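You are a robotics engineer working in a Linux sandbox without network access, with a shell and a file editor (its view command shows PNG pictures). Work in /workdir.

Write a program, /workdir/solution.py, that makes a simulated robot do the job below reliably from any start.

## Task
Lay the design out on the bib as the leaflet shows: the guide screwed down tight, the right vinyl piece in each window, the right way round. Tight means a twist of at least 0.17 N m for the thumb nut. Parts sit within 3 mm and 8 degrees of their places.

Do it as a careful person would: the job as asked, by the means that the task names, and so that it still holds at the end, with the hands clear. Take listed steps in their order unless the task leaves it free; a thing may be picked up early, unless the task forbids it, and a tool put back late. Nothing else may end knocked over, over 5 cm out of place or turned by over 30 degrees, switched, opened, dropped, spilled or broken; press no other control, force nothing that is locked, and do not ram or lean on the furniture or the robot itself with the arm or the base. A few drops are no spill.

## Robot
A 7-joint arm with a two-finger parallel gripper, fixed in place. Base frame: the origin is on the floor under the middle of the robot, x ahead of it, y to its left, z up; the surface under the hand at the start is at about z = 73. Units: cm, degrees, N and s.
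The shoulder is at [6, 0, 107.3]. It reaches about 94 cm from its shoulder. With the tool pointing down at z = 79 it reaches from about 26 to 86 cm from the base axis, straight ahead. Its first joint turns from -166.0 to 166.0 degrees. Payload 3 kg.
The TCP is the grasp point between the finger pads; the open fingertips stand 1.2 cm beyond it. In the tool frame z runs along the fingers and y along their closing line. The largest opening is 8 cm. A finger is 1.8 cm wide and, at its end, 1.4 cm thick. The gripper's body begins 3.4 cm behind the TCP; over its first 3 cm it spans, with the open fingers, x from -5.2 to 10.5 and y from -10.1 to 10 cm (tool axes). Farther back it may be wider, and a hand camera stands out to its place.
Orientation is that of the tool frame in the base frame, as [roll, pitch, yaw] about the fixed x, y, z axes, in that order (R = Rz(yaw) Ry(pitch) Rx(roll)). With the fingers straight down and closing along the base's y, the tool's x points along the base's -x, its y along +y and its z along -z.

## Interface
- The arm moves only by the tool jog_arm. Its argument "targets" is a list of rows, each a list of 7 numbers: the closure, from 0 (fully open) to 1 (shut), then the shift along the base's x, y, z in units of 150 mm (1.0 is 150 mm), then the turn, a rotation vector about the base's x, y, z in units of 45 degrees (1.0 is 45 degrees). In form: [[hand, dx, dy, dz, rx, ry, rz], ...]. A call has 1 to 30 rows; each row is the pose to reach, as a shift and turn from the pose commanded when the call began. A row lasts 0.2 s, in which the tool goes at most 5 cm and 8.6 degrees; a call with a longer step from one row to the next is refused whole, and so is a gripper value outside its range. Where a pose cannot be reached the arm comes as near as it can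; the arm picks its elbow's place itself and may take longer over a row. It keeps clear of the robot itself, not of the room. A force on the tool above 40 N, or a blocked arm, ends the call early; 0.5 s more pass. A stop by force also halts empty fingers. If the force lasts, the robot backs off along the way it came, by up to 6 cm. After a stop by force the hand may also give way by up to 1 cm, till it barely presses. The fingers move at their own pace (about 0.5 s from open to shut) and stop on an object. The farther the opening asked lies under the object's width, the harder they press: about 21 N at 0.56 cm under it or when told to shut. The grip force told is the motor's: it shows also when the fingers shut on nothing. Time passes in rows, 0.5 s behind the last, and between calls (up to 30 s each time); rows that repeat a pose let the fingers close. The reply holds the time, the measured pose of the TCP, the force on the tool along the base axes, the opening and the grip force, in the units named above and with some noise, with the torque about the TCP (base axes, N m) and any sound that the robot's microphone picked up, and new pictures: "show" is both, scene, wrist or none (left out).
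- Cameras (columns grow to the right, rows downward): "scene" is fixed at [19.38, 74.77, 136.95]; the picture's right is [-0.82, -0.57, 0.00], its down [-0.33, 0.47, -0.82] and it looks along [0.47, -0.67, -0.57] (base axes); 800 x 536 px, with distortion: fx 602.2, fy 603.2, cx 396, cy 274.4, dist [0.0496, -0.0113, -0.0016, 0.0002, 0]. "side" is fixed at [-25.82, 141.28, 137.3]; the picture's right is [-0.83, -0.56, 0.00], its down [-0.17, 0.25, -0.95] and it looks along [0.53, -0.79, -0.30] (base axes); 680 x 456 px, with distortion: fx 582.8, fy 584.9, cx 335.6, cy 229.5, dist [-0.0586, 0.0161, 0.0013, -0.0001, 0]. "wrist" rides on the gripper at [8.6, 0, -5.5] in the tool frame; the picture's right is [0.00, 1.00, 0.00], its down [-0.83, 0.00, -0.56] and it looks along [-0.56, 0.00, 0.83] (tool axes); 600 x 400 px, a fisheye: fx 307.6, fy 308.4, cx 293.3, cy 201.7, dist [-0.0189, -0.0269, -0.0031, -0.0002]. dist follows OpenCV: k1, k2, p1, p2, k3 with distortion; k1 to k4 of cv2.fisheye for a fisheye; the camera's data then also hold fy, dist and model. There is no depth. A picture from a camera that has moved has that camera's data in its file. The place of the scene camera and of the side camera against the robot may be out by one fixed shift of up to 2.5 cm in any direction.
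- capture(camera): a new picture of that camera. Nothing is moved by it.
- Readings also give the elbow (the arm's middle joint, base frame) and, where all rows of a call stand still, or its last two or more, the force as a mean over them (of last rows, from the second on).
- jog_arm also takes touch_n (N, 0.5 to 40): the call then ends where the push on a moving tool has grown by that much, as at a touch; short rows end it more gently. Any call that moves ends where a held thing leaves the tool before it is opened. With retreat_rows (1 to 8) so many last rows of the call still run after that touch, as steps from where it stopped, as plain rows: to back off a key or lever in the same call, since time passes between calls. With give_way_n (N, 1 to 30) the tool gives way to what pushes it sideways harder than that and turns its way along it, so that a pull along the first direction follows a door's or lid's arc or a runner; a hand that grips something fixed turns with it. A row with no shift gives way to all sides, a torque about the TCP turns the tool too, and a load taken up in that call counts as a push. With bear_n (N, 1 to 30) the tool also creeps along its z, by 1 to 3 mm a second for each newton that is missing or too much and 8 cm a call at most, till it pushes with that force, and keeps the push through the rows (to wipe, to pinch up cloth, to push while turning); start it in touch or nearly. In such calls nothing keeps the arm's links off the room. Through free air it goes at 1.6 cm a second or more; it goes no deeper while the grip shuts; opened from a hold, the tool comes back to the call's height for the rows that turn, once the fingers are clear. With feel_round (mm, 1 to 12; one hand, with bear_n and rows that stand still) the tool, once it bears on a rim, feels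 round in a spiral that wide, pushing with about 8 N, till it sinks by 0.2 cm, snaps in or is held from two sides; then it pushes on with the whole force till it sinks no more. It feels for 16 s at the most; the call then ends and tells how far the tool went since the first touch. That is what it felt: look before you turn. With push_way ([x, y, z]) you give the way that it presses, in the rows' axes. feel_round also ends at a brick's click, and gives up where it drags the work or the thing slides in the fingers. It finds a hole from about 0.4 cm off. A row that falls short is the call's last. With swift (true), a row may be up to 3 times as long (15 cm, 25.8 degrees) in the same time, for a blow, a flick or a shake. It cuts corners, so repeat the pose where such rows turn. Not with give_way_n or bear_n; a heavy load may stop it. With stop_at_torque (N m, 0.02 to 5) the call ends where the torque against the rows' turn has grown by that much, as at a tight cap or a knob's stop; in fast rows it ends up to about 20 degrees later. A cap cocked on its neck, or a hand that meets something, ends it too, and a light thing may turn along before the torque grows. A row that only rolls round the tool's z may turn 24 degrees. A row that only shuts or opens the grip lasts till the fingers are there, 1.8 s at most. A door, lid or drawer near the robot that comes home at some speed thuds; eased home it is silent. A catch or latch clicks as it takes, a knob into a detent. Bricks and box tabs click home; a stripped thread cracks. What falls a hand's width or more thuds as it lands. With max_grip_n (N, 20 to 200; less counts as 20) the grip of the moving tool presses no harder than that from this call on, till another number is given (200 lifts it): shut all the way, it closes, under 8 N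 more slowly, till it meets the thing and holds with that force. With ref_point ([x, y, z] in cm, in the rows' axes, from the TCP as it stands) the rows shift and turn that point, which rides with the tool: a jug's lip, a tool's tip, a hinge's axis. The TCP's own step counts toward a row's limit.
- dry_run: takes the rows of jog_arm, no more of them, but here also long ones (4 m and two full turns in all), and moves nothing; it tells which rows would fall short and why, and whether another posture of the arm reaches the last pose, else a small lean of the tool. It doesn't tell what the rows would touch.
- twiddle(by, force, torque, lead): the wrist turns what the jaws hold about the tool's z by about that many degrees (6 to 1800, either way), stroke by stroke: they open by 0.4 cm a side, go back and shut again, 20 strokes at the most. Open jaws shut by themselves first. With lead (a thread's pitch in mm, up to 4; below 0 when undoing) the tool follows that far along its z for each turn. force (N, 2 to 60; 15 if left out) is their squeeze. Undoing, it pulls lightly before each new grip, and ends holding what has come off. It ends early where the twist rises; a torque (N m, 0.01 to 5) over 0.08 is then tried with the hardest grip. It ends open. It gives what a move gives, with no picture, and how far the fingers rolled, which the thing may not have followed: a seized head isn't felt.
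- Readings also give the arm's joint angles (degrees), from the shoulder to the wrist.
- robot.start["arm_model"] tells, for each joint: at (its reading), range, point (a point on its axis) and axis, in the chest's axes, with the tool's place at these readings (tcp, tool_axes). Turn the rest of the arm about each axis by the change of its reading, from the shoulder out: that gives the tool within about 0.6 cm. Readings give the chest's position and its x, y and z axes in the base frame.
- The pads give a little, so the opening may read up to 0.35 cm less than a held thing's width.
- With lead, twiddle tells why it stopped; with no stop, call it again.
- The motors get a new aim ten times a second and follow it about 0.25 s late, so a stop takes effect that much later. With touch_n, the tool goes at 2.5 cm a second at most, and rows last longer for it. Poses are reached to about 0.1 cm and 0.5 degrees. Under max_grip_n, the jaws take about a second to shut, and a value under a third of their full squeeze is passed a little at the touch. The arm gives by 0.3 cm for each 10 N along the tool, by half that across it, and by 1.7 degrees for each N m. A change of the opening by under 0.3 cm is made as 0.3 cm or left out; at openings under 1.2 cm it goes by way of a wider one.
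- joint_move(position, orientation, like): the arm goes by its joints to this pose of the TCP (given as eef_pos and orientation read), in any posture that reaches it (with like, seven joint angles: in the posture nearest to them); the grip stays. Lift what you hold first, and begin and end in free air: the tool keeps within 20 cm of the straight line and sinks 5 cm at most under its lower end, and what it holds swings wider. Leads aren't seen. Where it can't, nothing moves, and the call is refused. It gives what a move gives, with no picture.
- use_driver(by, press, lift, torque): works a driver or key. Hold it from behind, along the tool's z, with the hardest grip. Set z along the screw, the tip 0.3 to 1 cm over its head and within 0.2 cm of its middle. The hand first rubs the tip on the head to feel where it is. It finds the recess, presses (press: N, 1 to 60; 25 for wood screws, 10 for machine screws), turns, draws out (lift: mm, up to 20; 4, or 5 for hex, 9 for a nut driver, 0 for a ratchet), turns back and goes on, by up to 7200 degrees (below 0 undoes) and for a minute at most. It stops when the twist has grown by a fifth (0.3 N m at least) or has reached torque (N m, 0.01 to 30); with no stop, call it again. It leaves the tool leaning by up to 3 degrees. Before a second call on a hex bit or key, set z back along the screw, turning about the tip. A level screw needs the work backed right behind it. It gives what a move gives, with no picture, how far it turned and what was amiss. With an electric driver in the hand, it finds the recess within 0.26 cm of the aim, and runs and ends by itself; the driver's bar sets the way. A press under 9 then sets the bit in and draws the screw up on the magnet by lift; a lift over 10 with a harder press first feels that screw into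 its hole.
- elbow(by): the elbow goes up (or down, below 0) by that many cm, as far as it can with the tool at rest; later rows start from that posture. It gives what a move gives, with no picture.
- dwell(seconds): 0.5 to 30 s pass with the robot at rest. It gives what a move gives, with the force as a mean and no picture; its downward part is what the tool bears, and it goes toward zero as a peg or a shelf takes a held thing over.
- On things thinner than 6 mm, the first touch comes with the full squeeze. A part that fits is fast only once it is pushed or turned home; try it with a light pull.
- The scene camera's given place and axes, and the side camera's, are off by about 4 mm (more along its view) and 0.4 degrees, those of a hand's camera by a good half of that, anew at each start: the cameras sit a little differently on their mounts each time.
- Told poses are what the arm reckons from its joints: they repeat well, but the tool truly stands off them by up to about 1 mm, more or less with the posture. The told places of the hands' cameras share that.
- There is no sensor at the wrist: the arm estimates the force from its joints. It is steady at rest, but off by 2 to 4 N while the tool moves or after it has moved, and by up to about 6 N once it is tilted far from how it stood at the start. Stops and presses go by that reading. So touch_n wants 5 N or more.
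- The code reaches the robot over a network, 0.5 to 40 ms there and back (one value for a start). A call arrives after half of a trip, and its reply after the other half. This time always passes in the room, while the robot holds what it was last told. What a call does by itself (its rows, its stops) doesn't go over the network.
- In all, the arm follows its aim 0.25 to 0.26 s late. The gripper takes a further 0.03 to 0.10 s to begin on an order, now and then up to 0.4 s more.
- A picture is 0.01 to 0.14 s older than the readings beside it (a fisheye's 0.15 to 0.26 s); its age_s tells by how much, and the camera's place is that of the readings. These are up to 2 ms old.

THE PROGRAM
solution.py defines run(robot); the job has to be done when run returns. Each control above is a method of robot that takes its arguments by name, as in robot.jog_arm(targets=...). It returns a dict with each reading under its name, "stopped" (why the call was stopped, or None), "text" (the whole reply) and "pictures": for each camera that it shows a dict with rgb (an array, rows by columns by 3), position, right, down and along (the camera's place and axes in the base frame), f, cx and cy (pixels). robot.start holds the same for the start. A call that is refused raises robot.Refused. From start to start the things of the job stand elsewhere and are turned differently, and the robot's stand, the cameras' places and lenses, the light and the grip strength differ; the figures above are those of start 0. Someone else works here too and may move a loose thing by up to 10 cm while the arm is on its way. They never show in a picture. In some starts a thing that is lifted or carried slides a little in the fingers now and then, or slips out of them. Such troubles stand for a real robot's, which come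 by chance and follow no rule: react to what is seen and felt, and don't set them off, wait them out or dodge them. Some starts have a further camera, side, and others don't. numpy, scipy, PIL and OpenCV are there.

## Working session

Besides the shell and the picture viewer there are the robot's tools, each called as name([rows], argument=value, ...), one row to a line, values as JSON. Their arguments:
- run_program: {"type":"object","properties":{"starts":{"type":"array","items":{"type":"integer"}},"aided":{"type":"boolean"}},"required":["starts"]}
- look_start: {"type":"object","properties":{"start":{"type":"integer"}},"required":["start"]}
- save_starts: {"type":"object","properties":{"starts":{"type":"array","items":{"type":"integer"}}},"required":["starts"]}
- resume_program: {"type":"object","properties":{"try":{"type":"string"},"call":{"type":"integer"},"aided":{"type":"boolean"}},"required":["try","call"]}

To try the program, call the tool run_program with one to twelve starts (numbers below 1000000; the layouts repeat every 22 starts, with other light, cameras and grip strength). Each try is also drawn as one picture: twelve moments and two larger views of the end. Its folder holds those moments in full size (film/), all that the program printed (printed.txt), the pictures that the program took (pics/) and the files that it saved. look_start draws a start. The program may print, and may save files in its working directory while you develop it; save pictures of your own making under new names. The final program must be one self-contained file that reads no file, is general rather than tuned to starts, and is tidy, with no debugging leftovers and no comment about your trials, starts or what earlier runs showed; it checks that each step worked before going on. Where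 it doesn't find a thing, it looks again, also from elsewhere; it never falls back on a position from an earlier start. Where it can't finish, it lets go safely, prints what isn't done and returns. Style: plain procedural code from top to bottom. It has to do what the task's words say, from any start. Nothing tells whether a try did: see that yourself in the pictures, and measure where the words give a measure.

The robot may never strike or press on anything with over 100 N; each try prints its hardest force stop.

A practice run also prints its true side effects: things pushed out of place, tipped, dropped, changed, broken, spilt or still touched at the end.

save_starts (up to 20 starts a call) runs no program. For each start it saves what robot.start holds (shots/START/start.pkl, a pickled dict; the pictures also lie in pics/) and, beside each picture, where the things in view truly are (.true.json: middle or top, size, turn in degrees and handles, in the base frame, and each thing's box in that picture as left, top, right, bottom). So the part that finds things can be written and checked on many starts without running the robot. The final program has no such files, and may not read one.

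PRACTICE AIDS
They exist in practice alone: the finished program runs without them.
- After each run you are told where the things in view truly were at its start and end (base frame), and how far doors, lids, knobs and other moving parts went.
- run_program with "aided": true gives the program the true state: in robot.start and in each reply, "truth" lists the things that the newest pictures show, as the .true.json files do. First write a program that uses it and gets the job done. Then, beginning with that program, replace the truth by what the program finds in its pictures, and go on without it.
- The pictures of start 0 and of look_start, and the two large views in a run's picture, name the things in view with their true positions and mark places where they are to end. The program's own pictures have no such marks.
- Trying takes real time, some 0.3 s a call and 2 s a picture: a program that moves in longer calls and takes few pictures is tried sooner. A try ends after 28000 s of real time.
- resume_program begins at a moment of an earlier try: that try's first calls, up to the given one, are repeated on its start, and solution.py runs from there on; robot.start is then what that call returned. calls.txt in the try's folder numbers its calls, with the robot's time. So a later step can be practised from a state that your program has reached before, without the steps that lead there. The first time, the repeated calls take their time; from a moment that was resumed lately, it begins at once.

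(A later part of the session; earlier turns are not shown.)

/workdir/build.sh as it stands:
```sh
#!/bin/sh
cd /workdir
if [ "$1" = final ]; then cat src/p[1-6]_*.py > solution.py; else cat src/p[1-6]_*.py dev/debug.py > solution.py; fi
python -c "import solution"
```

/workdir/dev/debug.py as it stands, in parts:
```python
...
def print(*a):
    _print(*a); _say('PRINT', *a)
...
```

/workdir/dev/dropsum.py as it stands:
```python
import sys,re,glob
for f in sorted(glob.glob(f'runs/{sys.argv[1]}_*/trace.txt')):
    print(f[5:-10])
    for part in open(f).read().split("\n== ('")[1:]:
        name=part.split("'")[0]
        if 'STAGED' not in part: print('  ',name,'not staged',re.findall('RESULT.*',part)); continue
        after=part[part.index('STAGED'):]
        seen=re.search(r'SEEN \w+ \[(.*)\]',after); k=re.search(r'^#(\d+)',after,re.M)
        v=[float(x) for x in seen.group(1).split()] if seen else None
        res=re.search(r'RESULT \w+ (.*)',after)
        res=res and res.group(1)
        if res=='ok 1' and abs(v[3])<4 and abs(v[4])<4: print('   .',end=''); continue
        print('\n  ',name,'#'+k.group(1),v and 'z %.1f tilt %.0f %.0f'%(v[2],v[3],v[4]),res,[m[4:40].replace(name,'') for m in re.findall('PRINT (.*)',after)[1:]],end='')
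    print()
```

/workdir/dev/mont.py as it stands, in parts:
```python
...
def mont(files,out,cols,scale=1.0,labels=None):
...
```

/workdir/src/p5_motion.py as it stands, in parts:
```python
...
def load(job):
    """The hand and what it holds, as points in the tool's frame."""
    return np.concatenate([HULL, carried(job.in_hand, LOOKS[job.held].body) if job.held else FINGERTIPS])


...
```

View /workdir/runs/069_start4402/film.png

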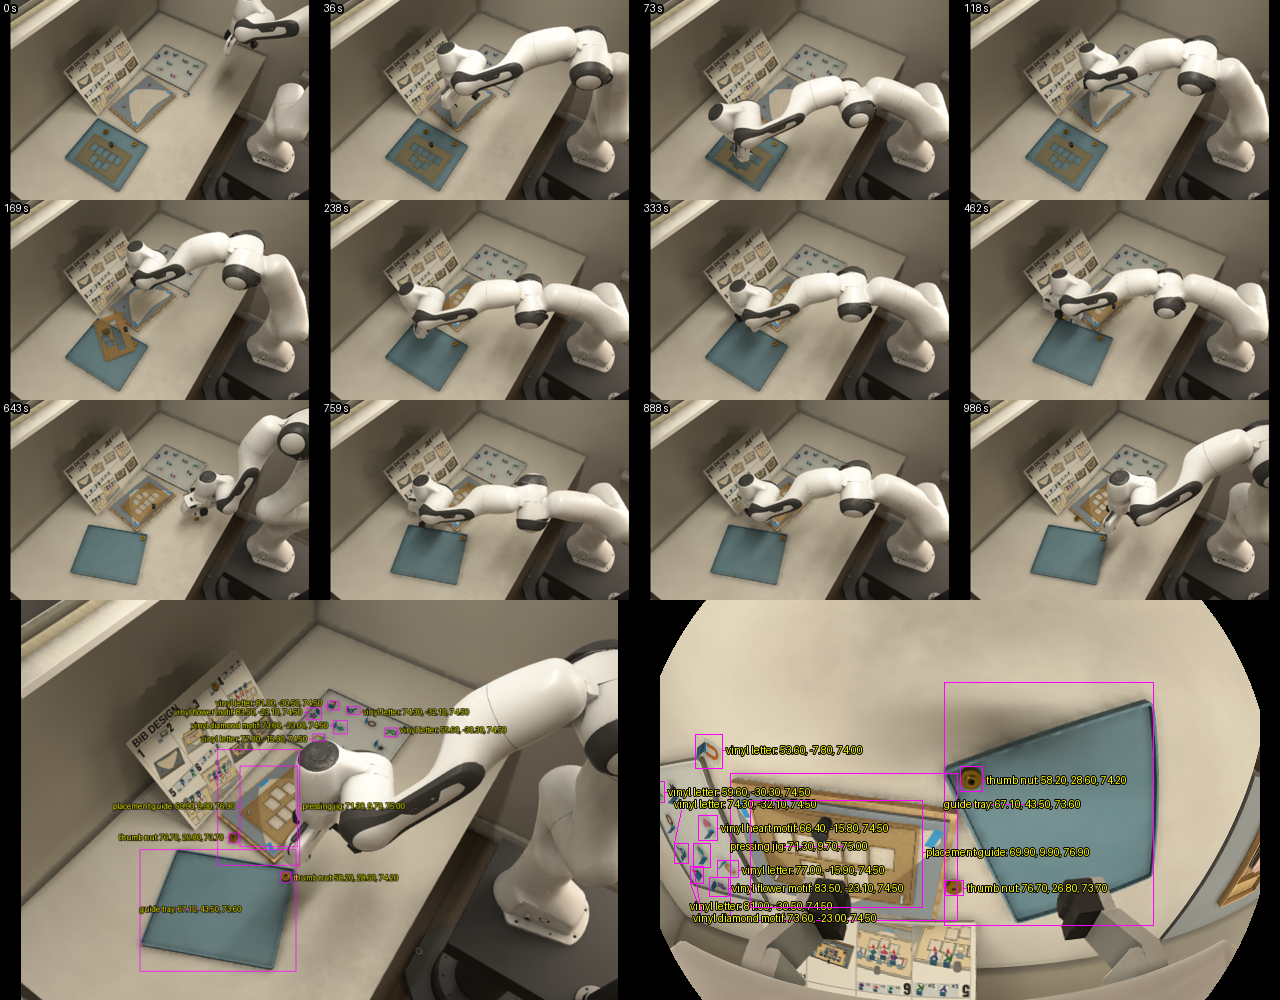

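```bash
cd /workdir && ./build.sh final && cp solution.py final_070.py && cp -r src src_bak_070 && md5sum solution.py
```

```text
b7652954aa3496f100718a8a9de23ecc  solution.py
```

run_program(starts=[6600,6601,6602,6603,6604,6605,6606,6607,6608,6609,6610])

```text
start 6600: the program ran to its end; ended at 1345 s after 534 calls; force stops 0; side effects: none; picture: runs/070_start6600/film.png
truly, at the start (base frame, cm): pressing jig middle [67.9, 3.4, 75.0], turned -91.0 degrees; vinyl letter middle [61.5, -17.6, 74.5], turned 168.0 degrees; vinyl letter middle [42.0, -12.1, 74.0], turned -134.0 degrees; vinyl heart motif middle [70.6, -19.9, 74.5], turned -15.0 degrees; vinyl letter middle [82.1, -22.9, 74.5], turned 95.0 degrees; vinyl letter middle [81.6, -35.6, 74.5], turned 39.0 degrees; vinyl diamond motif middle [75.2, -28.4, 74.5], turned 53.0 degrees; vinyl letter middle [82.6, -29.6, 74.5], turned 63.0 degrees; vinyl flower motif middle [67.0, -27.1, 74.5], turned -178.0 degrees; placement guide middle [69.3, 40.9, 75.0], turned -179.0 degrees; thumb nut middle [58.1, 28.6, 74.2], turned 43.0 degrees; thumb nut middle [81.7, 28.6, 74.2], turned -95.0 degrees; vinyl star motif middle [59.2, -28.0, 74.5], turned -98.0 degrees; transfer tray middle [70.0, -28.0, 73.6], turned -90.0 degrees; vinyl ring motif middle [66.4, -35.2, 74.5], turned -85.0 degrees
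truly, at the end (base frame, cm): pressing jig middle [67.8, 3.4, 75.0], turned -91.0 degrees; vinyl letter middle [71.0, -0.3, 76.4], turned -91.0 degrees; vinyl letter middle [71.2, 6.9, 76.4], turned -91.0 degrees; vinyl heart motif middle [64.9, 3.4, 76.4], turned -91.0 degrees; vinyl letter middle [70.8, -3.9, 76.4], turned -91.0 degrees; vinyl letter middle [71.2, 10.6, 76.4], turned -91.0 degrees; vinyl diamond motif middle [66.0, -0.2, 76.4], turned -91.0 degrees; vinyl letter middle [71.0, 3.3, 76.4], turned -91.0 degrees; vinyl flower motif middle [66.1, 7.0, 76.4], turned -91.0 degrees; placement guide middle [69.3, 3.3, 76.9], turned -91.0 degrees; thumb nut middle [63.1, -6.7, 76.5], turned 8.0 degrees; thumb nut middle [63.5, 13.7, 76.5], turned -50.0 degrees; vinyl star motif middle [59.2, -28.0, 74.5], turned -98.0 degrees; transfer tray middle [70.0, -28.0, 73.6], turned -90.0 degrees
Done.

start 6601: the program ran to its end; ended at 2419 s after 1169 calls; force stops 0; side effects: none; picture: runs/070_start6601/film.png
truly, at the start (base frame, cm): pressing jig middle [70.9, 9.8, 75.0], turned -87.0 degrees; vinyl letter middle [42.1, -11.8, 74.0], turned -77.0 degrees; vinyl letter middle [49.7, -10.4, 74.0], turned -177.0 degrees; vinyl heart motif middle [67.4, -13.6, 74.5], turned 103.0 degrees; vinyl letter middle [75.7, -13.4, 74.5], turned 13.0 degrees; vinyl letter middle [75.2, -33.1, 74.5], turned -45.0 degrees; vinyl diamond motif middle [83.2, -29.7, 74.5], turned -148.0 degrees; vinyl letter middle [72.0, -21.5, 74.5], turned 155.0 degrees; vinyl flower motif middle [78.2, -19.9, 74.5], turned 47.0 degrees; placement guide middle [69.7, 46.4, 75.0], turned 178.0 degrees; thumb nut middle [61.0, 32.8, 74.2], turned 138.0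 degrees; thumb nut middle [74.2, 33.9, 74.2], turned 88.0 degrees
truly, at the end (base frame, cm): pressing jig middle [70.8, 9.8, 75.0], turned -87.0 degrees; vinyl letter middle [74.2, 6.3, 76.4], turned -87.0 degrees; vinyl letter middle [73.9, 13.5, 76.4], turned -87.0 degrees; vinyl heart motif middle [67.4, -13.6, 74.5], turned 103.0 degrees; vinyl letter middle [74.5, 2.8, 76.4], turned -87.0 degrees; vinyl letter middle [73.7, 17.1, 76.4], turned -87.0 degrees; vinyl diamond motif middle [83.2, -29.7, 74.5], turned -148.0 degrees; vinyl letter middle [74.1, 9.9, 76.4], turned -87.0 degrees; vinyl flower motif middle [75.2, -14.6, 75.3], turned 83.0 degrees; placement guide middle [72.3, 9.8, 76.9], turned -87.0 degrees; thumb nut middle [66.9, -0.7, 76.5], turned 76.0 degrees; thumb nut middle [65.8, 19.7, 76.5], turned 76.0 degrees; vinyl star motif middle [59.2, -23.0, 74.5], turned -98.0 degrees; vinyl ring motif middle [66.4, -30.2, 74.5], turned -85.0 degrees; transfer tray middle [70.0, -23.0, 73.6], turned -90.0 degrees
Mishap: the flower is not in the fingers.
Mishap: the flower is nowhere to be seen.
Mishap: the flower is nowhere to be seen.
Mishap: the flower is nowhere to be seen.
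Mishap: the flower is nowhere to be seen.
Mishap: the flower is nowhere to be seen.
Mishap: the flower is nowhere to be seen.
Mishap: the flower is nowhere to be seen.
Stopped, as it went wrong eight times. Not done: the flower, the heart, the diamond, the last look

start 6602: the program ran to its end; ended at 1348 s after 533 calls; force stops 0; side effects: none; picture: runs/070_start6602/film.png
truly, at the start (base frame, cm): pressing jig middle [71.3, 9.7, 75.0], turned 81.0 degrees; vinyl letter middle [59.6, -30.3, 74.5], turned 111.0 degrees; vinyl letter middle [53.6, -7.8, 74.0], turned 146.0 degrees; vinyl heart motif middle [66.4, -15.8, 74.5], turned -80.0 degrees; vinyl letter middle [74.3, -32.1, 74.5], turned -29.0 degrees; vinyl letter middle [81.0, -30.5, 74.5], turned 15.0 degrees; vinyl diamond motif middle [73.6, -23.0, 74.5], turned -87.0 degrees; vinyl letter middle [77.0, -15.9, 74.5], turned 118.0 degrees; vinyl flower motif middle [83.5, -23.1, 74.5], turned 163.0 degrees; placement guide middle [68.7, 47.2, 75.0], turned -177.0 degrees; thumb nut middle [59.9, 33.4, 74.2], turned -157.0 degrees; thumb nut middle [76.3, 36.1, 74.2], turned 26.0 degrees
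truly, at the end (base frame, cm): pressing jig middle [71.2, 9.7, 75.0], turned 81.0 degrees; vinyl letter middle [68.7, 13.8, 76.4], turned 81.0 degrees; vinyl letter middle [67.5, 6.7, 76.4], turned 81.0 degrees; vinyl heart motif middle [74.3, 9.3, 76.4], turned 81.0 degrees; vinyl letter middle [69.2, 17.4, 76.4], turned 81.0 degrees; vinyl letter middle [67.0, 3.1, 76.4], turned 81.0 degrees; vinyl diamond motif middle [73.6, 13.0, 76.4], turned 81.0 degrees; vinyl letter middle [68.1, 10.2, 76.4], turned 81.0 degrees; vinyl flower motif middle [72.5, 6.0, 76.4], turned 81.0 degrees; placement guide middle [69.9, 10.0, 76.9], turned 81.0 degrees; thumb nut middle [77.2, 19.1, 76.5], turned 144.0 degrees; thumb nut middle [74.1, -1.1, 76.5], turned -1.0 degrees; vinyl star motif middle [59.2, -23.0, 74.5], turned -98.0 degrees
Done.

start 6603: the program ran to its end; ended at 1335 s after 553 calls; force stops 0; side effects: none; picture: runs/070_start6603/film.png
truly, at the start (base frame, cm): pressing jig middle [71.9, 4.3, 75.0], turned -91.0 degrees; vinyl letter middle [48.3, -15.7, 74.0], turned 7.0 degrees; vinyl letter middle [61.8, -19.2, 74.5], turned -119.0 degrees; vinyl heart motif middle [80.0, -21.4, 74.5], turned 83.0 degrees; vinyl letter middle [67.4, -18.1, 74.5], turned 10.0 degrees; vinyl letter middle [67.5, -29.9, 74.5], turned -40.0 degrees; vinyl diamond motif middle [73.6, -28.0, 74.5], turned -87.0 degrees; vinyl letter middle [80.6, -28.1, 74.5], turned 145.0 degrees; vinyl flower motif middle [73.7, -18.1, 74.5], turned -149.0 degrees; placement guide middle [68.2, 39.7, 75.0], turned 179.0 degrees; thumb nut middle [59.8, 28.2, 74.2], turned -1.0 degrees; thumb nut middle [77.6, 28.7, 74.2], turned 42.0 degrees; guide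 tray middle [68.2, 36.6, 73.6], turned -91.0 degrees
truly, at the end (base frame, cm): pressing jig middle [71.9, 4.3, 75.0], turned -90.0 degrees; vinyl letter middle [75.1, 0.7, 76.4], turned -91.0 degrees; vinyl letter middle [75.1, 7.8, 76.4], turned -91.0 degrees; vinyl heart motif middle [68.9, 4.3, 76.4], turned -90.0 degrees; vinyl letter middle [75.0, -2.9, 76.4], turned -91.0 degrees; vinyl letter middle [75.2, 11.5, 76.4], turned -90.0 degrees; vinyl diamond motif middle [70.0, 0.7, 76.4], turned -90.0 degrees; vinyl letter middle [75.1, 4.3, 76.4], turned -90.0 degrees; vinyl flower motif middle [70.1, 7.9, 76.4], turned -91.0 degrees; placement guide middle [73.3, 4.3, 76.9], turned -91.0 degrees; thumb nut middle [67.3, -5.9, 76.5], turned -35.0 degrees; thumb nut middle [67.4, 14.5, 76.5], turned 60.0 degrees; vinyl star motif middle [59.2, -28.0, 74.5], turned -98.0 degrees; guide tray middle [68.2, 36.6, 73.6], turned -91.0 degrees
Mishap: the nut is no longer where it was.
Done.

start 6604: the program ran to its end; ended at 1496 s after 623 calls; force stops 0; side effects: none; picture: runs/070_start6604/film.png
truly, at the start (base frame, cm): pressing jig middle [64.4, 17.9, 75.0], turned -7.0 degrees; vinyl letter middle [59.1, -3.7, 74.5], turned -40.0 degrees; vinyl letter middle [58.8, -18.8, 74.5], turned -153.0 degrees; vinyl heart motif middle [67.7, -7.2, 74.5], turned -77.0 degrees; vinyl letter middle [66.4, -13.0, 74.5], turned -94.0 degrees; vinyl letter middle [81.5, -16.1, 74.5], turned -36.0 degrees; vinyl diamond motif middle [79.3, -22.0, 74.5], turned -9.0 degrees; vinyl letter middle [73.0, -23.8, 74.5], turned -95.0 degrees; vinyl flower motif middle [79.8, -4.3, 74.5], turned 176.0 degrees; placement guide middle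 [70.0, 55.1, 75.0], turned -180.0 degrees; thumb nut middle [62.4, 42.0, 74.2], turned -122.0 degrees; thumb nut middle [75.0, 42.8, 74.2], turned 90.0 degrees; vinyl star motif middle [59.2, -13.0, 74.5], turned -98.0 degrees; vinyl ring motif middle [66.4, -20.2, 74.5], turned -85.0 degrees; transfer tray middle [70.0, -13.0, 73.6], turned -90.0 degrees
truly, at the end (base frame, cm): pressing jig middle [64.3, 17.9, 75.0], turned -7.0 degrees; vinyl letter middle [68.3, 20.6, 76.4], turned -7.0 degrees; vinyl letter middle [61.1, 21.5, 76.4], turned -6.0 degrees; vinyl heart motif middle [64.0, 14.9, 76.4], turned -6.0 degrees; vinyl letter middle [71.8, 20.2, 76.4], turned -6.0 degrees; vinyl letter middle [57.5, 21.9, 76.4], turned -7.0 degrees; vinyl diamond motif middle [67.7, 15.6, 76.4], turned -7.0 degrees; vinyl letter middle [64.7, 21.0, 76.4], turned -6.0 degrees; vinyl flower motif middle [60.5, 16.6, 76.4], turned -6.0 degrees; placement guide middle [64.5, 19.3, 76.9], turned -7.0 degrees; thumb nut middle [73.9, 12.2, 76.5], turned -160.0 degrees; thumb nut middle [53.6, 14.6, 76.5], turned 84.0 degrees; vinyl star motif middle [59.2, -13.0, 74.5], turned -98.0 degrees
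Mishap: the pictures of the guide do not agree.
Mishap: the pictures of the guide do not agree.
Mishap: the guide does not sit well in the fingers.
Done.

start 6605: the program ran to its end; ended at 1441 s after 579 calls; force stops 0; side effects: none; picture: runs/070_start6605/film.png
truly, at the start (base frame, cm): pressing jig middle [62.5, 0.4, 75.0], turned -160.0 degrees; vinyl letter middle [41.0, -34.7, 74.0], turned -83.0 degrees; vinyl letter middle [51.5, -34.6, 74.0], turned 100.0 degrees; vinyl heart motif middle [66.4, -25.8, 74.5], turned -80.0 degrees; vinyl letter middle [82.4, -37.8, 74.5], turned 46.0 degrees; vinyl letter middle [75.0, -23.0, 74.5], turned 166.0 degrees; vinyl diamond motif middle [69.9, -34.9, 74.5], turned -28.0 degrees; vinyl letter middle [77.0, -40.6, 74.5], turned -5.0 degrees; vinyl flower motif middle [83.3, -25.8, 74.5], turned 77.0 degrees; placement guide middle [71.2, 39.6, 75.0], turned 179.0 degrees; thumb nut middle [60.5, 29.1, 74.2], turned -92.0 degrees; thumb nut middle [80.0, 27.9, 74.2], turned -28.0 degrees; vinyl star motif middle [59.2, -33.0, 74.5], turned -98.0 degrees; transfer tray middle [70.0, -33.0, 73.6], turned -90.0 degrees
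truly, at the end (base frame, cm): pressing jig middle [62.4, 0.4, 75.0], turned -160.0 degrees; vinyl letter middle [60.1, -3.8, 76.4], turned -160.0 degrees; vinyl letter middle [66.9, -1.4, 76.4], turned -160.0 degrees; vinyl heart motif middle [61.4, 3.2, 76.4], turned -160.0 degrees; vinyl letter middle [56.7, -5.1, 76.4], turned -160.0 degrees; vinyl letter middle [70.3, -0.2, 76.4], turned -160.0 degrees; vinyl diamond motif middle [58.4, 0.8, 76.4], turned -160.0 degrees; vinyl letter middle [63.5, -2.7, 76.4], turned -160.0 degrees; vinyl flower motif middle [65.1, 3.3, 76.4], turned -160.0 degrees; placement guide middle [62.9, -1.0, 76.9], turned -160.0 degrees; thumb nut middle [51.3, 1.2, 76.5], turned -130.0 degrees; thumb nut middle [70.5, 8.1, 76.5], turned -81.0 degrees; vinyl star motif middle [59.3, -33.0, 74.5], turned -98.0 degrees
Mishap: the nut is not in the fingers.
Mishap: the K is not in the fingers.
Done.

start 6606: the program ran to its end; ended at 1451 s after 548 calls; force stops 0; side effects: none; picture: runs/070_start6606/film.png
truly, at the start (base frame, cm): pressing jig middle [64.3, 10.9, 75.0], turned -3.0 degrees; vinyl letter middle [54.6, -6.3, 74.0], turned -79.0 degrees; vinyl letter middle [42.9, -8.9, 74.0], turned -83.0 degrees; vinyl heart motif middle [63.6, -15.3, 74.5], turned 175.0 degrees; vinyl letter middle [66.4, -23.0, 74.5], turned -94.0 degrees; vinyl letter middle [80.9, -14.5, 74.5], turned 72.0 degrees; vinyl diamond motif middle [78.3, -21.7, 74.5], turned -124.0 degrees; vinyl letter middle [72.9, -29.6, 74.5], turned 148.0 degrees; vinyl flower motif middle [79.3, -28.2, 74.5], turned 7.0 degrees; placement guide middle [68.4, 44.2, 75.0], turned -180.0 degrees; thumb nut middle [63.5,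 31.9, 74.2], turned 90.0 degrees; thumb nut middle [79.8, 31.6, 74.2], turned 108.0 degrees; guide tray middle [68.5, 41.1, 73.6], turned -90.0 degrees
truly, at the end (base frame, cm): pressing jig middle [64.3, 10.9, 75.0], turned -3.0 degrees; vinyl letter middle [68.0, 13.9, 76.4], turned -3.0 degrees; vinyl letter middle [60.9, 14.3, 76.4], turned -3.0 degrees; vinyl heart motif middle [64.2, 7.9, 76.4], turned -3.0 degrees; vinyl letter middle [71.7, 13.8, 76.4], turned -3.0 degrees; vinyl letter middle [57.2, 14.4, 76.4], turned -3.0 degrees; vinyl diamond motif middle [67.8, 9.0, 76.4], turned -3.0 degrees; vinyl letter middle [64.4, 14.0, 76.4], turned -3.0 degrees; vinyl flower motif middle [60.6, 9.2, 76.4], turned -3.0 degrees; placement guide middle [64.4, 12.3, 76.9], turned -3.0 degrees; thumb nut middle [74.3, 5.9, 76.5], turned 66.0 degrees; thumb nut middle [53.9, 6.9, 76.5], turned 122.0 degrees; guide tray middle [68.3, 41.3, 73.6], turned -89.0 degrees; vinyl star motif middle [59.2, -23.0, 74.5], turned -98.0 degrees
Mishap: the L is no longer where it was.
Done.

start 6607: the program ran to its end; ended at 1542 s after 653 calls; force stops 0; side effects: none; picture: runs/070_start6607/film.png
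truly, at the start (base frame, cm): pressing jig middle [60.5, 7.0, 75.0], turned -162.0 degrees; vinyl letter middle [60.5, -30.7, 74.5], turned 44.0 degrees; vinyl letter middle [45.9, -21.6, 74.0], turned 126.0 degrees; vinyl heart motif middle [66.2, -18.0, 74.5], turned -113.0 degrees; vinyl letter middle [66.4, -23.0, 74.5], turned -94.0 degrees; vinyl letter middle [81.9, -23.2, 74.5], turned -102.0 degrees; vinyl diamond motif middle [83.1, -14.7, 74.5], turned 56.0 degrees; vinyl letter middle [80.9, -28.9, 74.5], turned 175.0 degrees; vinyl flower motif middle [72.6, -26.4, 74.5], turned 25.0 degrees; placement guide middle [68.2, 46.7, 75.0], turned 176.0 degrees; thumb nut middle [64.1, 26.8, 73.7], turned 81.0 degrees; thumb nut middle [80.8, 34.8, 74.2], turned 45.0 degrees; vinyl star motif middle [59.2, -23.0, 74.5], turned -98.0 degrees
truly, at the end (base frame, cm): pressing jig middle [60.4, 7.1, 75.0], turned -162.0 degrees; vinyl letter middle [58.0, 2.9, 76.4], turned -162.0 degrees; vinyl letter middle [64.8, 5.2, 76.4], turned -162.0 degrees; vinyl heart motif middle [59.5, 9.9, 76.4], turned -162.0 degrees; vinyl letter middle [54.5, 1.8, 76.4], turned -162.0 degrees; vinyl letter middle [68.3, 6.2, 76.4], turned -162.0 degrees; vinyl diamond motif middle [56.5, 7.7, 76.4], turned -162.0 degrees; vinyl letter middle [61.4, 4.0, 76.4], turned -161.0 degrees; vinyl flower motif middle [63.3, 9.9, 76.4], turned -162.0 degrees; placement guide middle [60.9, 5.7, 76.9], turned -162.0 degrees; thumb nut middle [68.6, 14.5, 76.5], turned -20.0 degrees; thumb nut middle [49.3, 8.1, 76.5], turned 73.0 degrees; vinyl star motif middle [59.2, -23.0, 74.5], turned -98.0 degrees; transfer tray middle [70.0, -23.0, 73.6], turned -90.0 degrees
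Mishap: the nut is not in the fingers.
Mishap: the K is not in the fingers.
Done.

start 6608: the program ran to its end; ended at 1401 s after 534 calls; force stops 0; side effects: none; picture: runs/070_start6608/film.png
truly, at the start (base frame, cm): pressing jig middle [66.9, 11.2, 75.0], turned -91.0 degrees; vinyl letter middle [37.6, -18.6, 74.0], turned -51.0 degrees; vinyl letter middle [47.5, -7.1, 74.0], turned 84.0 degrees; vinyl heart motif middle [81.4, -15.2, 74.5], turned -100.0 degrees; vinyl letter middle [76.0, -32.8, 74.5], turned -25.0 degrees; vinyl letter middle [63.9, -14.7, 74.5], turned 173.0 degrees; vinyl diamond motif middle [77.3, -26.3, 74.5], turned 42.0 degrees; vinyl letter middle [83.2, -31.8, 74.5], turned -66.0 degrees; vinyl flower motif middle [78.7, -20.6, 74.5], turned 90.0 degrees; placement guide middle [69.3, 47.4, 75.0], turned 176.0 degrees; thumb nut middle [63.5, 35.5, 74.2], turned 86.0 degrees; thumb nut middle [72.3, 34.3, 74.2], turned -66.0 degrees; guide tray middle [69.1, 44.3, 73.6], turned -94.0 degrees
truly, at the end (base frame, cm): pressing jig middle [66.9, 11.2, 75.0], turned -91.0 degrees; vinyl letter middle [70.1, 7.5, 76.4], turned -90.0 degrees; vinyl letter middle [70.1, 14.8, 76.4], turned -90.0 degrees; vinyl heart motif middle [63.8, 11.2, 76.4], turned -90.0 degrees; vinyl letter middle [70.0, 3.9, 76.4], turned -90.0 degrees; vinyl letter middle [70.1, 18.4, 76.4], turned -90.0 degrees; vinyl diamond motif middle [65.1, 7.5, 76.4], turned -90.0 degrees; vinyl letter middle [70.1, 11.1, 76.4], turned -90.0 degrees; vinyl flower motif middle [65.2, 14.8, 76.4], turned -90.0 degrees; placement guide middle [68.3, 11.2, 76.9], turned -90.0 degrees; thumb nut middle [62.3, 1.0, 76.5], turned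 51.0 degrees; thumb nut middle [62.5, 21.4, 76.5], turned -81.0 degrees; vinyl star motif middle [59.2, -23.0, 74.5], turned -98.0 degrees
Done.

start 6609: the program ran to its end; ended at 1417 s after 567 calls; force stops 0; side effects: none; picture: runs/070_start6609/film.png
truly, at the start (base frame, cm): pressing jig middle [61.0, 3.1, 75.0], turned -171.0 degrees; vinyl letter middle [49.0, -28.3, 74.0], turned 62.0 degrees; vinyl letter middle [59.9, -19.3, 74.5], turned -160.0 degrees; vinyl heart motif middle [73.1, -25.2, 74.5], turned -11.0 degrees; vinyl letter middle [79.4, -31.3, 74.5], turned -5.0 degrees; vinyl letter middle [80.4, -23.7, 74.5], turned 180.0 degrees; vinyl diamond motif middle [65.8, -28.7, 74.5], turned -13.0 degrees; vinyl letter middle [72.9, -37.8, 74.5], turned 163.0 degrees; vinyl flower motif middle [82.1, -37.3, 74.5], turned -98.0 degrees; placement guide middle [72.9, 44.5, 75.0], turned 178.0 degrees; thumb nut middle [62.4, 22.3, 73.7], turned -173.0 degrees; thumb nut middle [79.4, 33.7, 74.2], turned -170.0 degrees
truly, at the end (base frame, cm): pressing jig middle [60.9, 3.1, 75.0], turned -171.0 degrees; vinyl letter middle [57.8, -0.5, 76.4], turned -171.0 degrees; vinyl letter middle [64.9, 0.6, 76.4], turned -172.0 degrees; vinyl heart motif middle [60.4, 6.1, 76.4], turned -172.0 degrees; vinyl letter middle [54.2, -1.1, 76.4], turned -172.0 degrees; vinyl letter middle [68.5, 1.1, 76.4], turned -172.0 degrees; vinyl diamond motif middle [57.1, 4.3, 76.4], turned -171.0 degrees; vinyl letter middle [61.4, 0.0, 76.4], turned -171.0 degrees; vinyl flower motif middle [64.2, 5.5, 76.4], turned -171.0 degrees; placement guide middle [61.1, 1.7, 76.9], turned -172.0 degrees; thumb nut middle [50.1, 6.0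, 76.5], turned 168.0 degrees; thumb nut middle [70.3, 9.1, 76.5], turned -171.0 degrees; vinyl star motif middle [59.2, -28.0, 74.5], turned -98.0 degrees; transfer tray middle [70.0, -28.0, 73.6], turned -90.0 degrees
Mishap: the C is not in the fingers.
Done.

start 6610: the program ran to its end; ended at 1288 s after 527 calls; force stops 0; side effects: none; picture: runs/070_start6610/film.png
truly, at the start (base frame, cm): pressing jig middle [68.1, 11.1, 75.0], turned -88.0 degrees; vinyl letter middle [50.1, -12.5, 74.0], turned 86.0 degrees; vinyl letter middle [40.4, -14.2, 74.0], turned -106.0 degrees; vinyl heart motif middle [72.8, -19.4, 74.5], turned 59.0 degrees; vinyl letter middle [66.4, -23.0, 74.5], turned -94.0 degrees; vinyl letter middle [78.4, -13.9, 74.5], turned 106.0 degrees; vinyl diamond motif middle [71.8, -28.4, 74.5], turned 178.0 degrees; vinyl letter middle [79.1, -29.8, 74.5], turned -82.0 degrees; vinyl flower motif middle [80.0, -19.3, 74.5], turned 169.0 degrees; placement guide middle [71.6, 46.7, 75.0], turned -8.0 degrees; thumb nut middle [59.1, 33.8, 74.2], turned 156.0 degrees; thumb nut middle [73.8, 34.8, 74.2], turned 88.0 degrees; vinyl star motif middle [59.2, -23.0, 74.5], turned -98.0 degrees; vinyl ring motif middle [66.4, -30.2, 74.5], turned -85.0 degrees
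truly, at the end (base frame, cm): pressing jig middle [68.1, 11.1, 75.0], turned -88.0 degrees; vinyl letter middle [71.5, 7.7, 76.4], turned -88.0 degrees; vinyl letter middle [71.3, 14.9, 76.4], turned -88.0 degrees; vinyl heart motif middle [65.1, 11.1, 76.4], turned -89.0 degrees; vinyl letter middle [71.6, 4.0, 76.4], turned -88.0 degrees; vinyl letter middle [71.2, 18.5, 76.4], turned -88.0 degrees; vinyl diamond motif middle [66.5, 7.5, 76.4], turned -88.0 degrees; vinyl letter middle [71.4, 11.3, 76.4], turned -89.0 degrees; vinyl flower motif middle [66.3, 14.6, 76.4], turned -88.0 degrees; placement guide middle [69.6, 11.2, 76.9], turned -88.0 degrees; thumb nut middle [63.9, 0.8, 76.5], turned 100.0 degrees; thumb nut middle [63.3, 21.2, 76.5], turned 78.0 degrees; vinyl star motif middle [59.2, -23.0, 74.5], turned -98.0 degrees
Done.
```

```bash
cd /workdir && md5sum solution.py final_070.py && ls runs/070_start6601 runs/070_start6601/film && ls runs/070_start6601/pics | wc -l && ls runs/070_start6601/pics | head -8 && grep -n -i "left the tool" runs/070_start6601/calls.txt | cut -c1-300; sed -n 1,5p runs/070_start6601/calls.txt | cut -c1-300
```

```text
b7652954aa3496f100718a8a9de23ecc  solution.py
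b7652954aa3496f100718a8a9de23ecc  final_070.py
runs/070_start6601:
calls.txt
film
film.png
pics
printed.txt
solution.py

runs/070_start6601/film:
00_0s.png
01_51s.png
02_88s.png
03_152s.png
04_247s.png
05_536s.png
06_835s.png
07_1148s.png
08_1419s.png
09_1750s.png
10_2045s.png
11_2419s.png
658
000_scene.json
000_scene.png
000_side.json
000_side.png
000_wrist.json
000_wrist.png
005_wrist.json
005_wrist.png
1 1.5 s jog_arm
2 5.2 s jog_arm
3 7.0 s jog_arm
4 7.0 s capture
5 8.7 s jog_arm
```

View /workdir/runs/070_start6601/film.png

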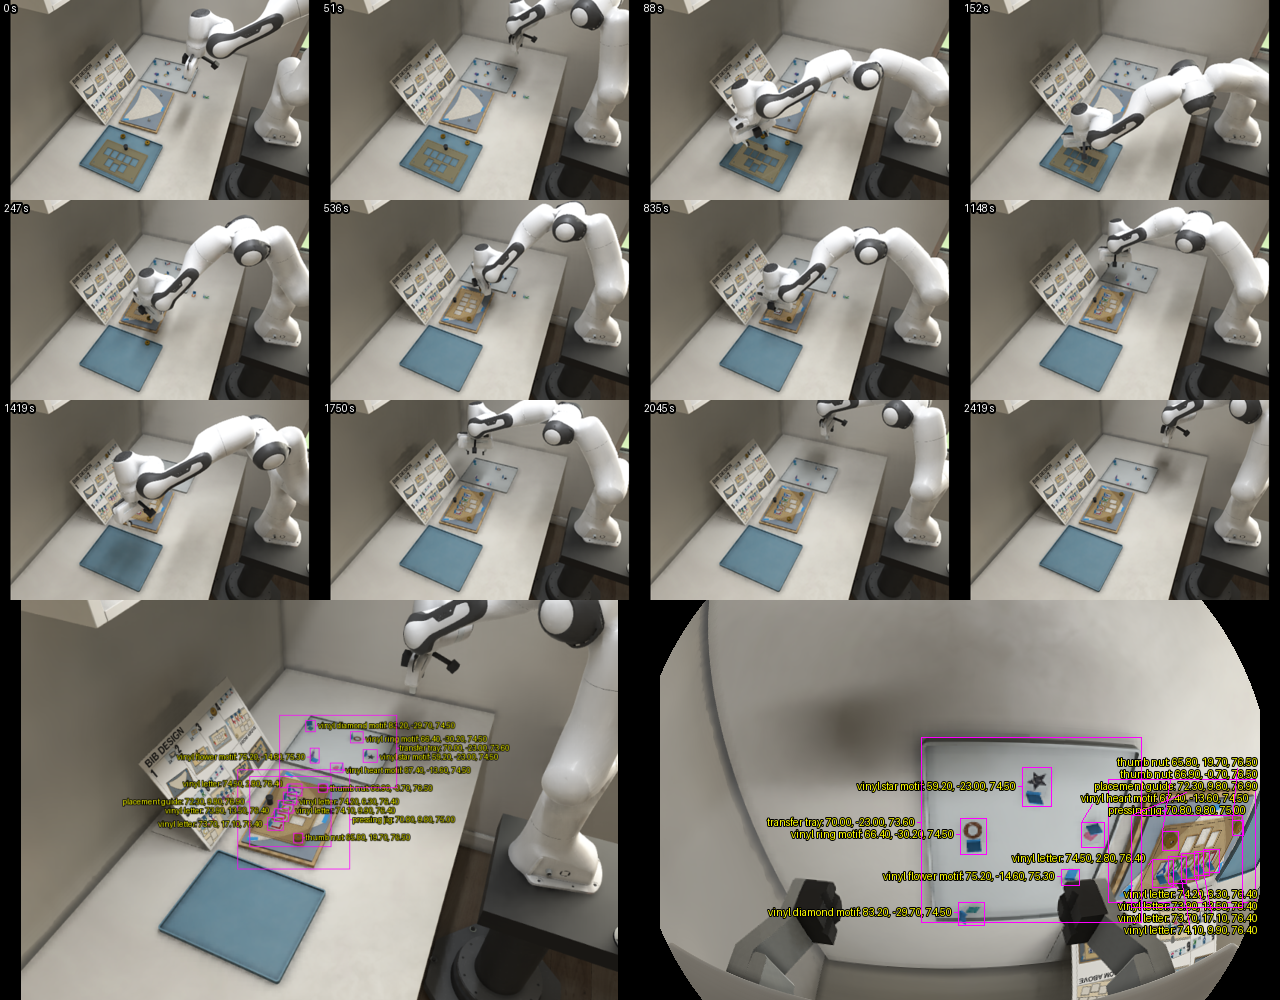

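```bash
cd /workdir && cat dev/mont.py; cat dev/debug.py; python - <<'E'
import glob,json,numpy as np
fs=sorted(glob.glob('runs/070_start6601/pics/*_wrist.json'),key=lambda f:int(f.split('/')[-1].split('_')[0]))
print(open(fs[5]).read()[:700])
for f in fs[95:135]:
    d=json.load(open(f)); print(f.split('/')[-1], np.round(d['position'],1), np.round(d['along'],2))
E
```

```text
import cv2, numpy as np, sys
def mont(files,out,cols,scale=1.0,labels=None):
    ims=[]
    for i,f in enumerate(files):
        im=cv2.imread(f) if isinstance(f,str) else f.copy()
        if scale!=1: im=cv2.resize(im,None,fx=scale,fy=scale,interpolation=cv2.INTER_AREA if scale<1 else cv2.INTER_CUBIC)
        if labels: cv2.putText(im,str(labels[i]),(4,16),0,0.55,(0,255,255),1,cv2.LINE_AA)
        ims.append(im)
    h=max(i.shape[0] for i in ims); w=max(i.shape[1] for i in ims)
    rows=(len(ims)+cols-1)//cols
    M=np.zeros((rows*h,cols*w,3),np.uint8)
    for i,im in enumerate(ims):
        if im.ndim==2: im=np.dstack([im]*3)
        M[(i//cols)*h:(i//cols)*h+im.shape[0],(i%cols)*w:(i%cols)*w+im.shape[1]]=im
    cv2.imwrite(out,M)


# ================================================================ development only
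import pickle as _pickle, traceback as _traceback, sys as _sys
_LOG = []
_run, _snap, _fit, _persist, _follow, _plan, _twiddle, _lies, _creep, _res = run, snap, fit, persist, follow, plan_grasp, twiddle, lies_in_window, creep, resembles
_JOB = [None]
_STD = ('clock', 'eef_pos', 'orientation', 'ft_force', 'mean force', 'moment', 'grip_width', 'finger_force', 'joint', 'elbow', 'chest')
np.set_printoptions(suppress=True, linewidth=200, precision=2)
_trace = open('trace.txt', 'w')
def _say(*a):
    _trace.write(' '.join(str(x) for x in a) + '\n'); _trace.flush()
def _six(T): return np.r_[T[:3, 3], Rotation.from_matrix(T[:3, :3]).as_euler('xyz', degrees=True)]
def _stack(): return '>'.join(f.name for f in _traceback.extract_stack()[:-2] if f.name in globals() and f.name not in ('run', 'persist', 'snap', 'fit'))
class _Spy:
    def __init__(s, r): s.r = r; s.start = r.start; s.Refused = r.Refused; s.n = 0
    def __getattr__(s, k):
        def call(**a):
            s.n += 1
            if k in ('elbow', 'joint_move'): _say('  POSTURE', k, _JOB[0].reading['joint angles'])
            s.last = getattr(s.r, k)(**a)
            if k == 'twiddle': _say('  TW', [s.last[x] for x in ('fingers rolled', 'stopped', 'eef_pos', 'joint angles', 'grip_width')])
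            return s.last
        return call
def snap(job):
    shot = _snap(job); r = job.robot.last
    _LOG.append(dict(tag=_stack(), pic=r['pictures']['wrist'], read={k: v for k, v in job.reading.items() if k not in ('pictures', 'arm_model')},
                     truth=r.get('truth'), mount=job.mount, white=job.white, held=job.held, in_hand=job.in_hand))
    _say('#%d call %d' % (len(_LOG) - 1, job.robot.n), _stack(), _six(job.tool), 'w', job.reading['grip_width'], 'q3', job.reading['joint angles'][2])
    return shot
def fit(outline, guess, shots, spread, spans):
    T, q = _fit(outline, guess, shots, spread, spans)
    _say('     fit', getattr(outline, '__name__', 'piece')[:5], _sys._getframe(1).f_code.co_name, len(shots), 'q %.2f' % q, _six(T), 'd', T[:3, 3] - guess[:3, 3], turn_between(guess, T))
    return T, q
def persist(job, step, *a):
    _JOB[0] = job
    _say('==', step.__name__, a, 'call', job.robot.n, 'clock', job.reading['clock'])
    return _persist(job, step, *a)
def follow(job, poses, **o):
    r = _follow(job, poses, **o)
    if poses:
        e = job.tool[:3, 3] - poses[-1][:3, 3]
        if r or np.linalg.norm(e) > .15: _say('  !! call', job.robot.n, _stack(), r and r[:60], e, job.reading.get('mean force'), 'w', job.reading['grip_width'], np.round(stretch(poses[-1]), 1))
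    t = [l for l in job.reading['text'].split('\n') if not l.startswith(_STD + ('stopped', 'stops so far'))]
    if t: _say('  TEXT', t)
    return r
def plan_grasp(job, name, *a):
    r = _plan(job, name, *a); _say('  PLAN', name, r); return r
def twiddle(job, *a):
    r = _twiddle(job, *a); _say('  TW after', a[1:], r, job.reading['joint angles']); return r
_pull = pull_up
def _nuts(job):
    t = job.robot.capture(camera='scene').get('truth') or []
    return [(x['name'][:5], x['centre'][:2], x['yaw']) for x in t if 'pressing' in x['name'] or ('nut' in x['name'] and x['centre'][2] > 76)]
def pull_up(job, *a):
    _say('  PULL before', _nuts(job)); _pull(job, *a); _say('  PULL after ', _nuts(job))
_jaws = jaws
def jaws(job, opening, **o):
    _jaws(job, opening, **o)
    if o: _say('  JAWS', opening, o, job.reading['finger_force'], job.reading['grip_width'], job.reading.get('mean force'))
def lies_in_window(job, name, shots):
    r = _lies(job, name, shots); _say('  LIES', name, r); return r
def resembles(name, *a):
    r = _res(name, *a); _say('  RESEMBLES', name, r); return r
def creep(job, goal, **o):
    r = _creep(job, goal, **o)
    if _sys._getframe(1).f_code.co_name == 'put' or o: _say('  creep', 'DOWN' if o else '', 'STOP' if r else '', job.tool[:3, 3] - goal[:3, 3], turn_between(goal, job.tool), job.reading.get('mean force'))
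    return r
_clutter = clutter
def clutter(shot, points):
    r = _clutter(shot, points)
    if _sys._getframe(1).f_code.co_name == 'tell_ends': _say('  RING %.3f' % r)
    return r
_print = print
def print(*a):
    _print(*a); _say('PRINT', *a)
def run(robot):
    try:
        _run(_Spy(robot))
    finally:
        _say('END clock', _JOB[0].reading['clock'], 'mount', _six(_JOB[0].mount))
        _pickle.dump(_LOG, open('log.pkl', 'wb'))
{"position": [54.41, 50.02, 106.91], "right": [0.0002, 1.0, -0.0057], "down": [0.9113, 0.0021, 0.4116], "along": [0.4116, -0.0053, -0.9113], "f": 307.6, "cx": 293.3, "cy": 201.7, "fy": 308.4, "dist": [-0.0189, -0.0269, -0.0031, -0.0002], "model": "fisheye", "age_s": 0.161}
453_wrist.json [75.6 11.4 83.9] [ 0.03 -0.56 -0.83]
458_wrist.json [75.7 11.4 85.6] [ 0.02 -0.55 -0.83]
464_wrist.json [75.8 -3.  89.5] [-0.1   0.5  -0.86]
466_wrist.json [68.6  2.3 89.5] [ 0.51  0.02 -0.86]
470_wrist.json [ 72.3 -18.3  90.8] [ 0.4  -0.11 -0.91]
474_wrist.json [ 71.1 -25.1  87.1] [ 0.38  0.42 -0.83]
477_wrist.json [ 71.1 -25.1  83.6] [ 0.38  0.42 -0.83]
482_wrist.json [ 71.  -25.   82.7] [ 0.38  0.41 -0.83]
489_wrist.json [ 71.8 -18.7  91. ] [ 0.32  0.37 -0.87]
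493_wrist.json [ 73.5 -24.6  90.6] [ 0.35  0.34 -0.87]
498_wrist.json [73.7 -7.3 91. ] [ 0.16 -0.46 -0.87]
502_wrist.json [ 76.3 -13.5  90.5] [ 0.12 -0.47 -0.87]
506_wrist.json [ 35.5 -23.4 107.6] [ 0.31  0.11 -0.94]
508_wrist.json [ 35.5   4.6 107.5] [ 0.31  0.11 -0.94]
510_wrist.json [ 35.5  32.6 107.6] [ 0.31  0.11 -0.94]
512_wrist.json [ 35.4  59.6 107.5] [ 0.31  0.11 -0.94]
514_wrist.json [ 49.3  53.1 106.9] [ 0.39  0.14 -0.91]
516_wrist.json [ 54.9  32.4 107. ] [ 0.39  0.14 -0.91]
518_wrist.json [ 54.9   4.4 106.9] [ 0.39  0.14 -0.91]
520_wrist.json [ 54.9 -23.6 106.9] [ 0.39  0.14 -0.91]
524_wrist.json [ 80.  -16.8  91.5] [-0.31  0.27 -0.91]
528_wrist.json [ 81.8 -23.5  91. ] [-0.29  0.29 -0.91]
532_wrist.json [ 35.5 -42.6 107.6] [ 0.31 -0.12 -0.94]
535_wrist.json [ 35.4 -14.7 107.6] [ 0.31 -0.12 -0.94]
537_wrist.json [ 35.5  13.4 107.6] [ 0.31 -0.12 -0.94]
539_wrist.json [ 35.5  40.3 107.6] [ 0.31 -0.12 -0.94]
545_wrist.json [ 54.9  40.5 106.9] [ 0.38 -0.14 -0.91]
547_wrist.json [ 54.9  13.5 107. ] [ 0.38 -0.14 -0.91]
549_wrist.json [ 54.9 -14.6 107. ] [ 0.38 -0.14 -0.91]
555_wrist.json [ 55.  -42.5 107. ] [ 0.38 -0.14 -0.91]
559_wrist.json [ 71.  -12.7  91.6] [ 0.4  -0.08 -0.91]
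563_wrist.json [ 72.2 -18.4  91.1] [ 0.4  -0.11 -0.91]
567_wrist.json [ 35.2 -33.1 107.6] [ 0.33  0.   -0.95]
569_wrist.json [ 35.2  -5.1 107.6] [ 0.33  0.   -0.95]
571_wrist.json [ 35.2  23.  107.6] [ 0.33  0.   -0.95]
574_wrist.json [ 35.2  49.9 107.6] [ 0.33  0.   -0.95]
580_wrist.json [ 54.4  50.  107. ] [ 0.41 -0.   -0.91]
582_wrist.json [ 54.5  23.  107. ] [ 0.41 -0.   -0.91]
584_wrist.json [ 54.4  -5.  107. ] [ 0.41 -0.   -0.91]
590_wrist.json [ 54.4 -33.  107. ] [ 0.41  0.   -0.91]
```

```bash
cd /workdir && python - <<'E'
import sys; sys.path.insert(0,'dev')
from mont import mont
ks=[482,489,493,498,502,524]
mont([f'runs/070_start6601/pics/{k}_wrist.png' for k in ks],'dev/a.png',3,1,ks)
E
sed -n 476,492p runs/070_start6601/calls.txt; cat dev/drops2.py; python dev/dropsum.py 068
```

```text
476 1196.3 s jog_arm
477 1197.8 s jog_arm
478 1197.8 s capture
479 1199.5 s jog_arm
480 1202.0 s jog_arm
481 1207.9 s jog_arm
482 1208.0 s capture
483 1211.1 s jog_arm
484 1211.1 s capture
485 1214.2 s jog_arm
486 1214.2 s capture
487 1217.1 s jog_arm
488 1217.1 s capture
489 1218.8 s jog_arm
490 1220.4 s jog_arm
491 1223.5 s joint_move
492 1225.3 s jog_arm


# ================================================================ development only: staged drops along the path
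_put, _move, _persist2 = put, move, persist
_TODO, _ARMED = set(WINDOWS), [None]
def fasten(job, hole): pass
def review(job): pass
def put(job, target, height):
    if job.held in _TODO and over_jig(job, target):
        _TODO.discard(job.held); _ARMED[0] = job.held
    try:
        return _put(job, target, height)
    finally:
        _ARMED[0] = None
def move(job, *stops):
    for goal in stops:
        if _ARMED[0] and apart(job.aim, goal) > 6:
            rng = np.random.default_rng(int(job.reading['clock'] * 100))
            poses = route(job.aim, goal, 3.0)[:24]
            k = int(rng.uniform(0.25, 1.0) * len(poses))
            poses = (poses + [poses[-1]] * 3)[:k + 3]
            rows = [[1.0 if i < k else 1 - 1.0 / 8, *(p[:3, 3] - job.aim[:3, 3]) / 15, *turn_between(job.aim, p) / 45] for i, p in enumerate(poses + [poses[-1]] * 3)]
            note(job, job.robot.jog_arm(targets=np.array(rows).tolist())); job.aim = job.tool; job.closure = 1 - 1 / 8
            _say('  STAGED DROP', job.held, _six(poses[k] @ job.in_hand)); _ARMED[0] = None
            raise lost(job)
        _move(job, goal)
def persist(job, step, *a):
    if step is not lay_piece:
        return _persist2(job, step, *a)
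    _say('==', a)
    for job.attempt in range(5):
        try:
            if job.attempt: let_go(job)
            step(job, *a); _say('RESULT', a[0], 'ok', job.attempt); return
        except (Trouble, job.robot.Refused) as trouble:
            _say('PRINT', trouble)
            if 'nowhere' in str(trouble): break
    let_go(job); _say('RESULT', a[0], 'FAILED'); _print('FAILED', a[0])
_measure = measure
_recognise = recognise
def recognise(job, name, *a):
    t = _recognise(job, name, *a)
    if name in GLYPHS: _say('  SEEN', name, None if t is None else _six(t))
    return t
068_start4410
   .   .
   C #60 None FAILED [' is nowhere to be seen']
   K #106 z 76.4 tilt -0 -27 ok 1 []
   Y #119 None FAILED [' is nowhere to be seen']   .   heart not staged ['RESULT heart FAILED']

   diamond #198 z 73.7 tilt 1 -28 ok 1 ['.']
068_start4411
   .
   U #44 z 72.5 tilt -1 -0 ok 2 [' is no longer where it was']   .   .
   Y #100 z 73.9 tilt 0 18 ok 1 []
   flower #113 z 75.6 tilt -8 1 ok 1 []   .   .
068_start4412
   .
   U #46 z 74.0 tilt -3 16 ok 2 []   .   .   .   .
   heart #113 z 73.9 tilt -6 12 ok 1 []
   diamond #131 None FAILED [' is nowhere to be seen', '.']
068_start4413
   .
   U #47 z 72.8 tilt 1 0 ok 2 []
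   C #62 z 75.6 tilt -1 1 FAILED ['fingers met something beside the ', 'fingers met something beside the ', 'fingers met something beside the ', 'fingers met something beside the ']   .   .   .   .
   diamond #131 None FAILED [' is nowhere to be seen', '.']
068_start4414

   L #31 z 75.5 tilt 7 4 ok 2 [' does not seem to lie in its window']
   U #56 None FAILED [' is nowhere to be seen']
   C #97 z 74.9 tilt 13 -7 ok 1 []
   K #111 z 73.3 tilt -0 1 FAILED ['fingers met something beside the ', 'fingers met something beside the ', 'fingers met something beside the ', 'fingers met something beside the ']   .   .   .   .
068_start4415

   L #31 z 73.7 tilt 1 -28 ok 1 []   .   .
   K #78 z 75.7 tilt -9 0 ok 1 []   .
   flower #104 z 75.5 tilt -11 -1 ok 1 []   .   .
```

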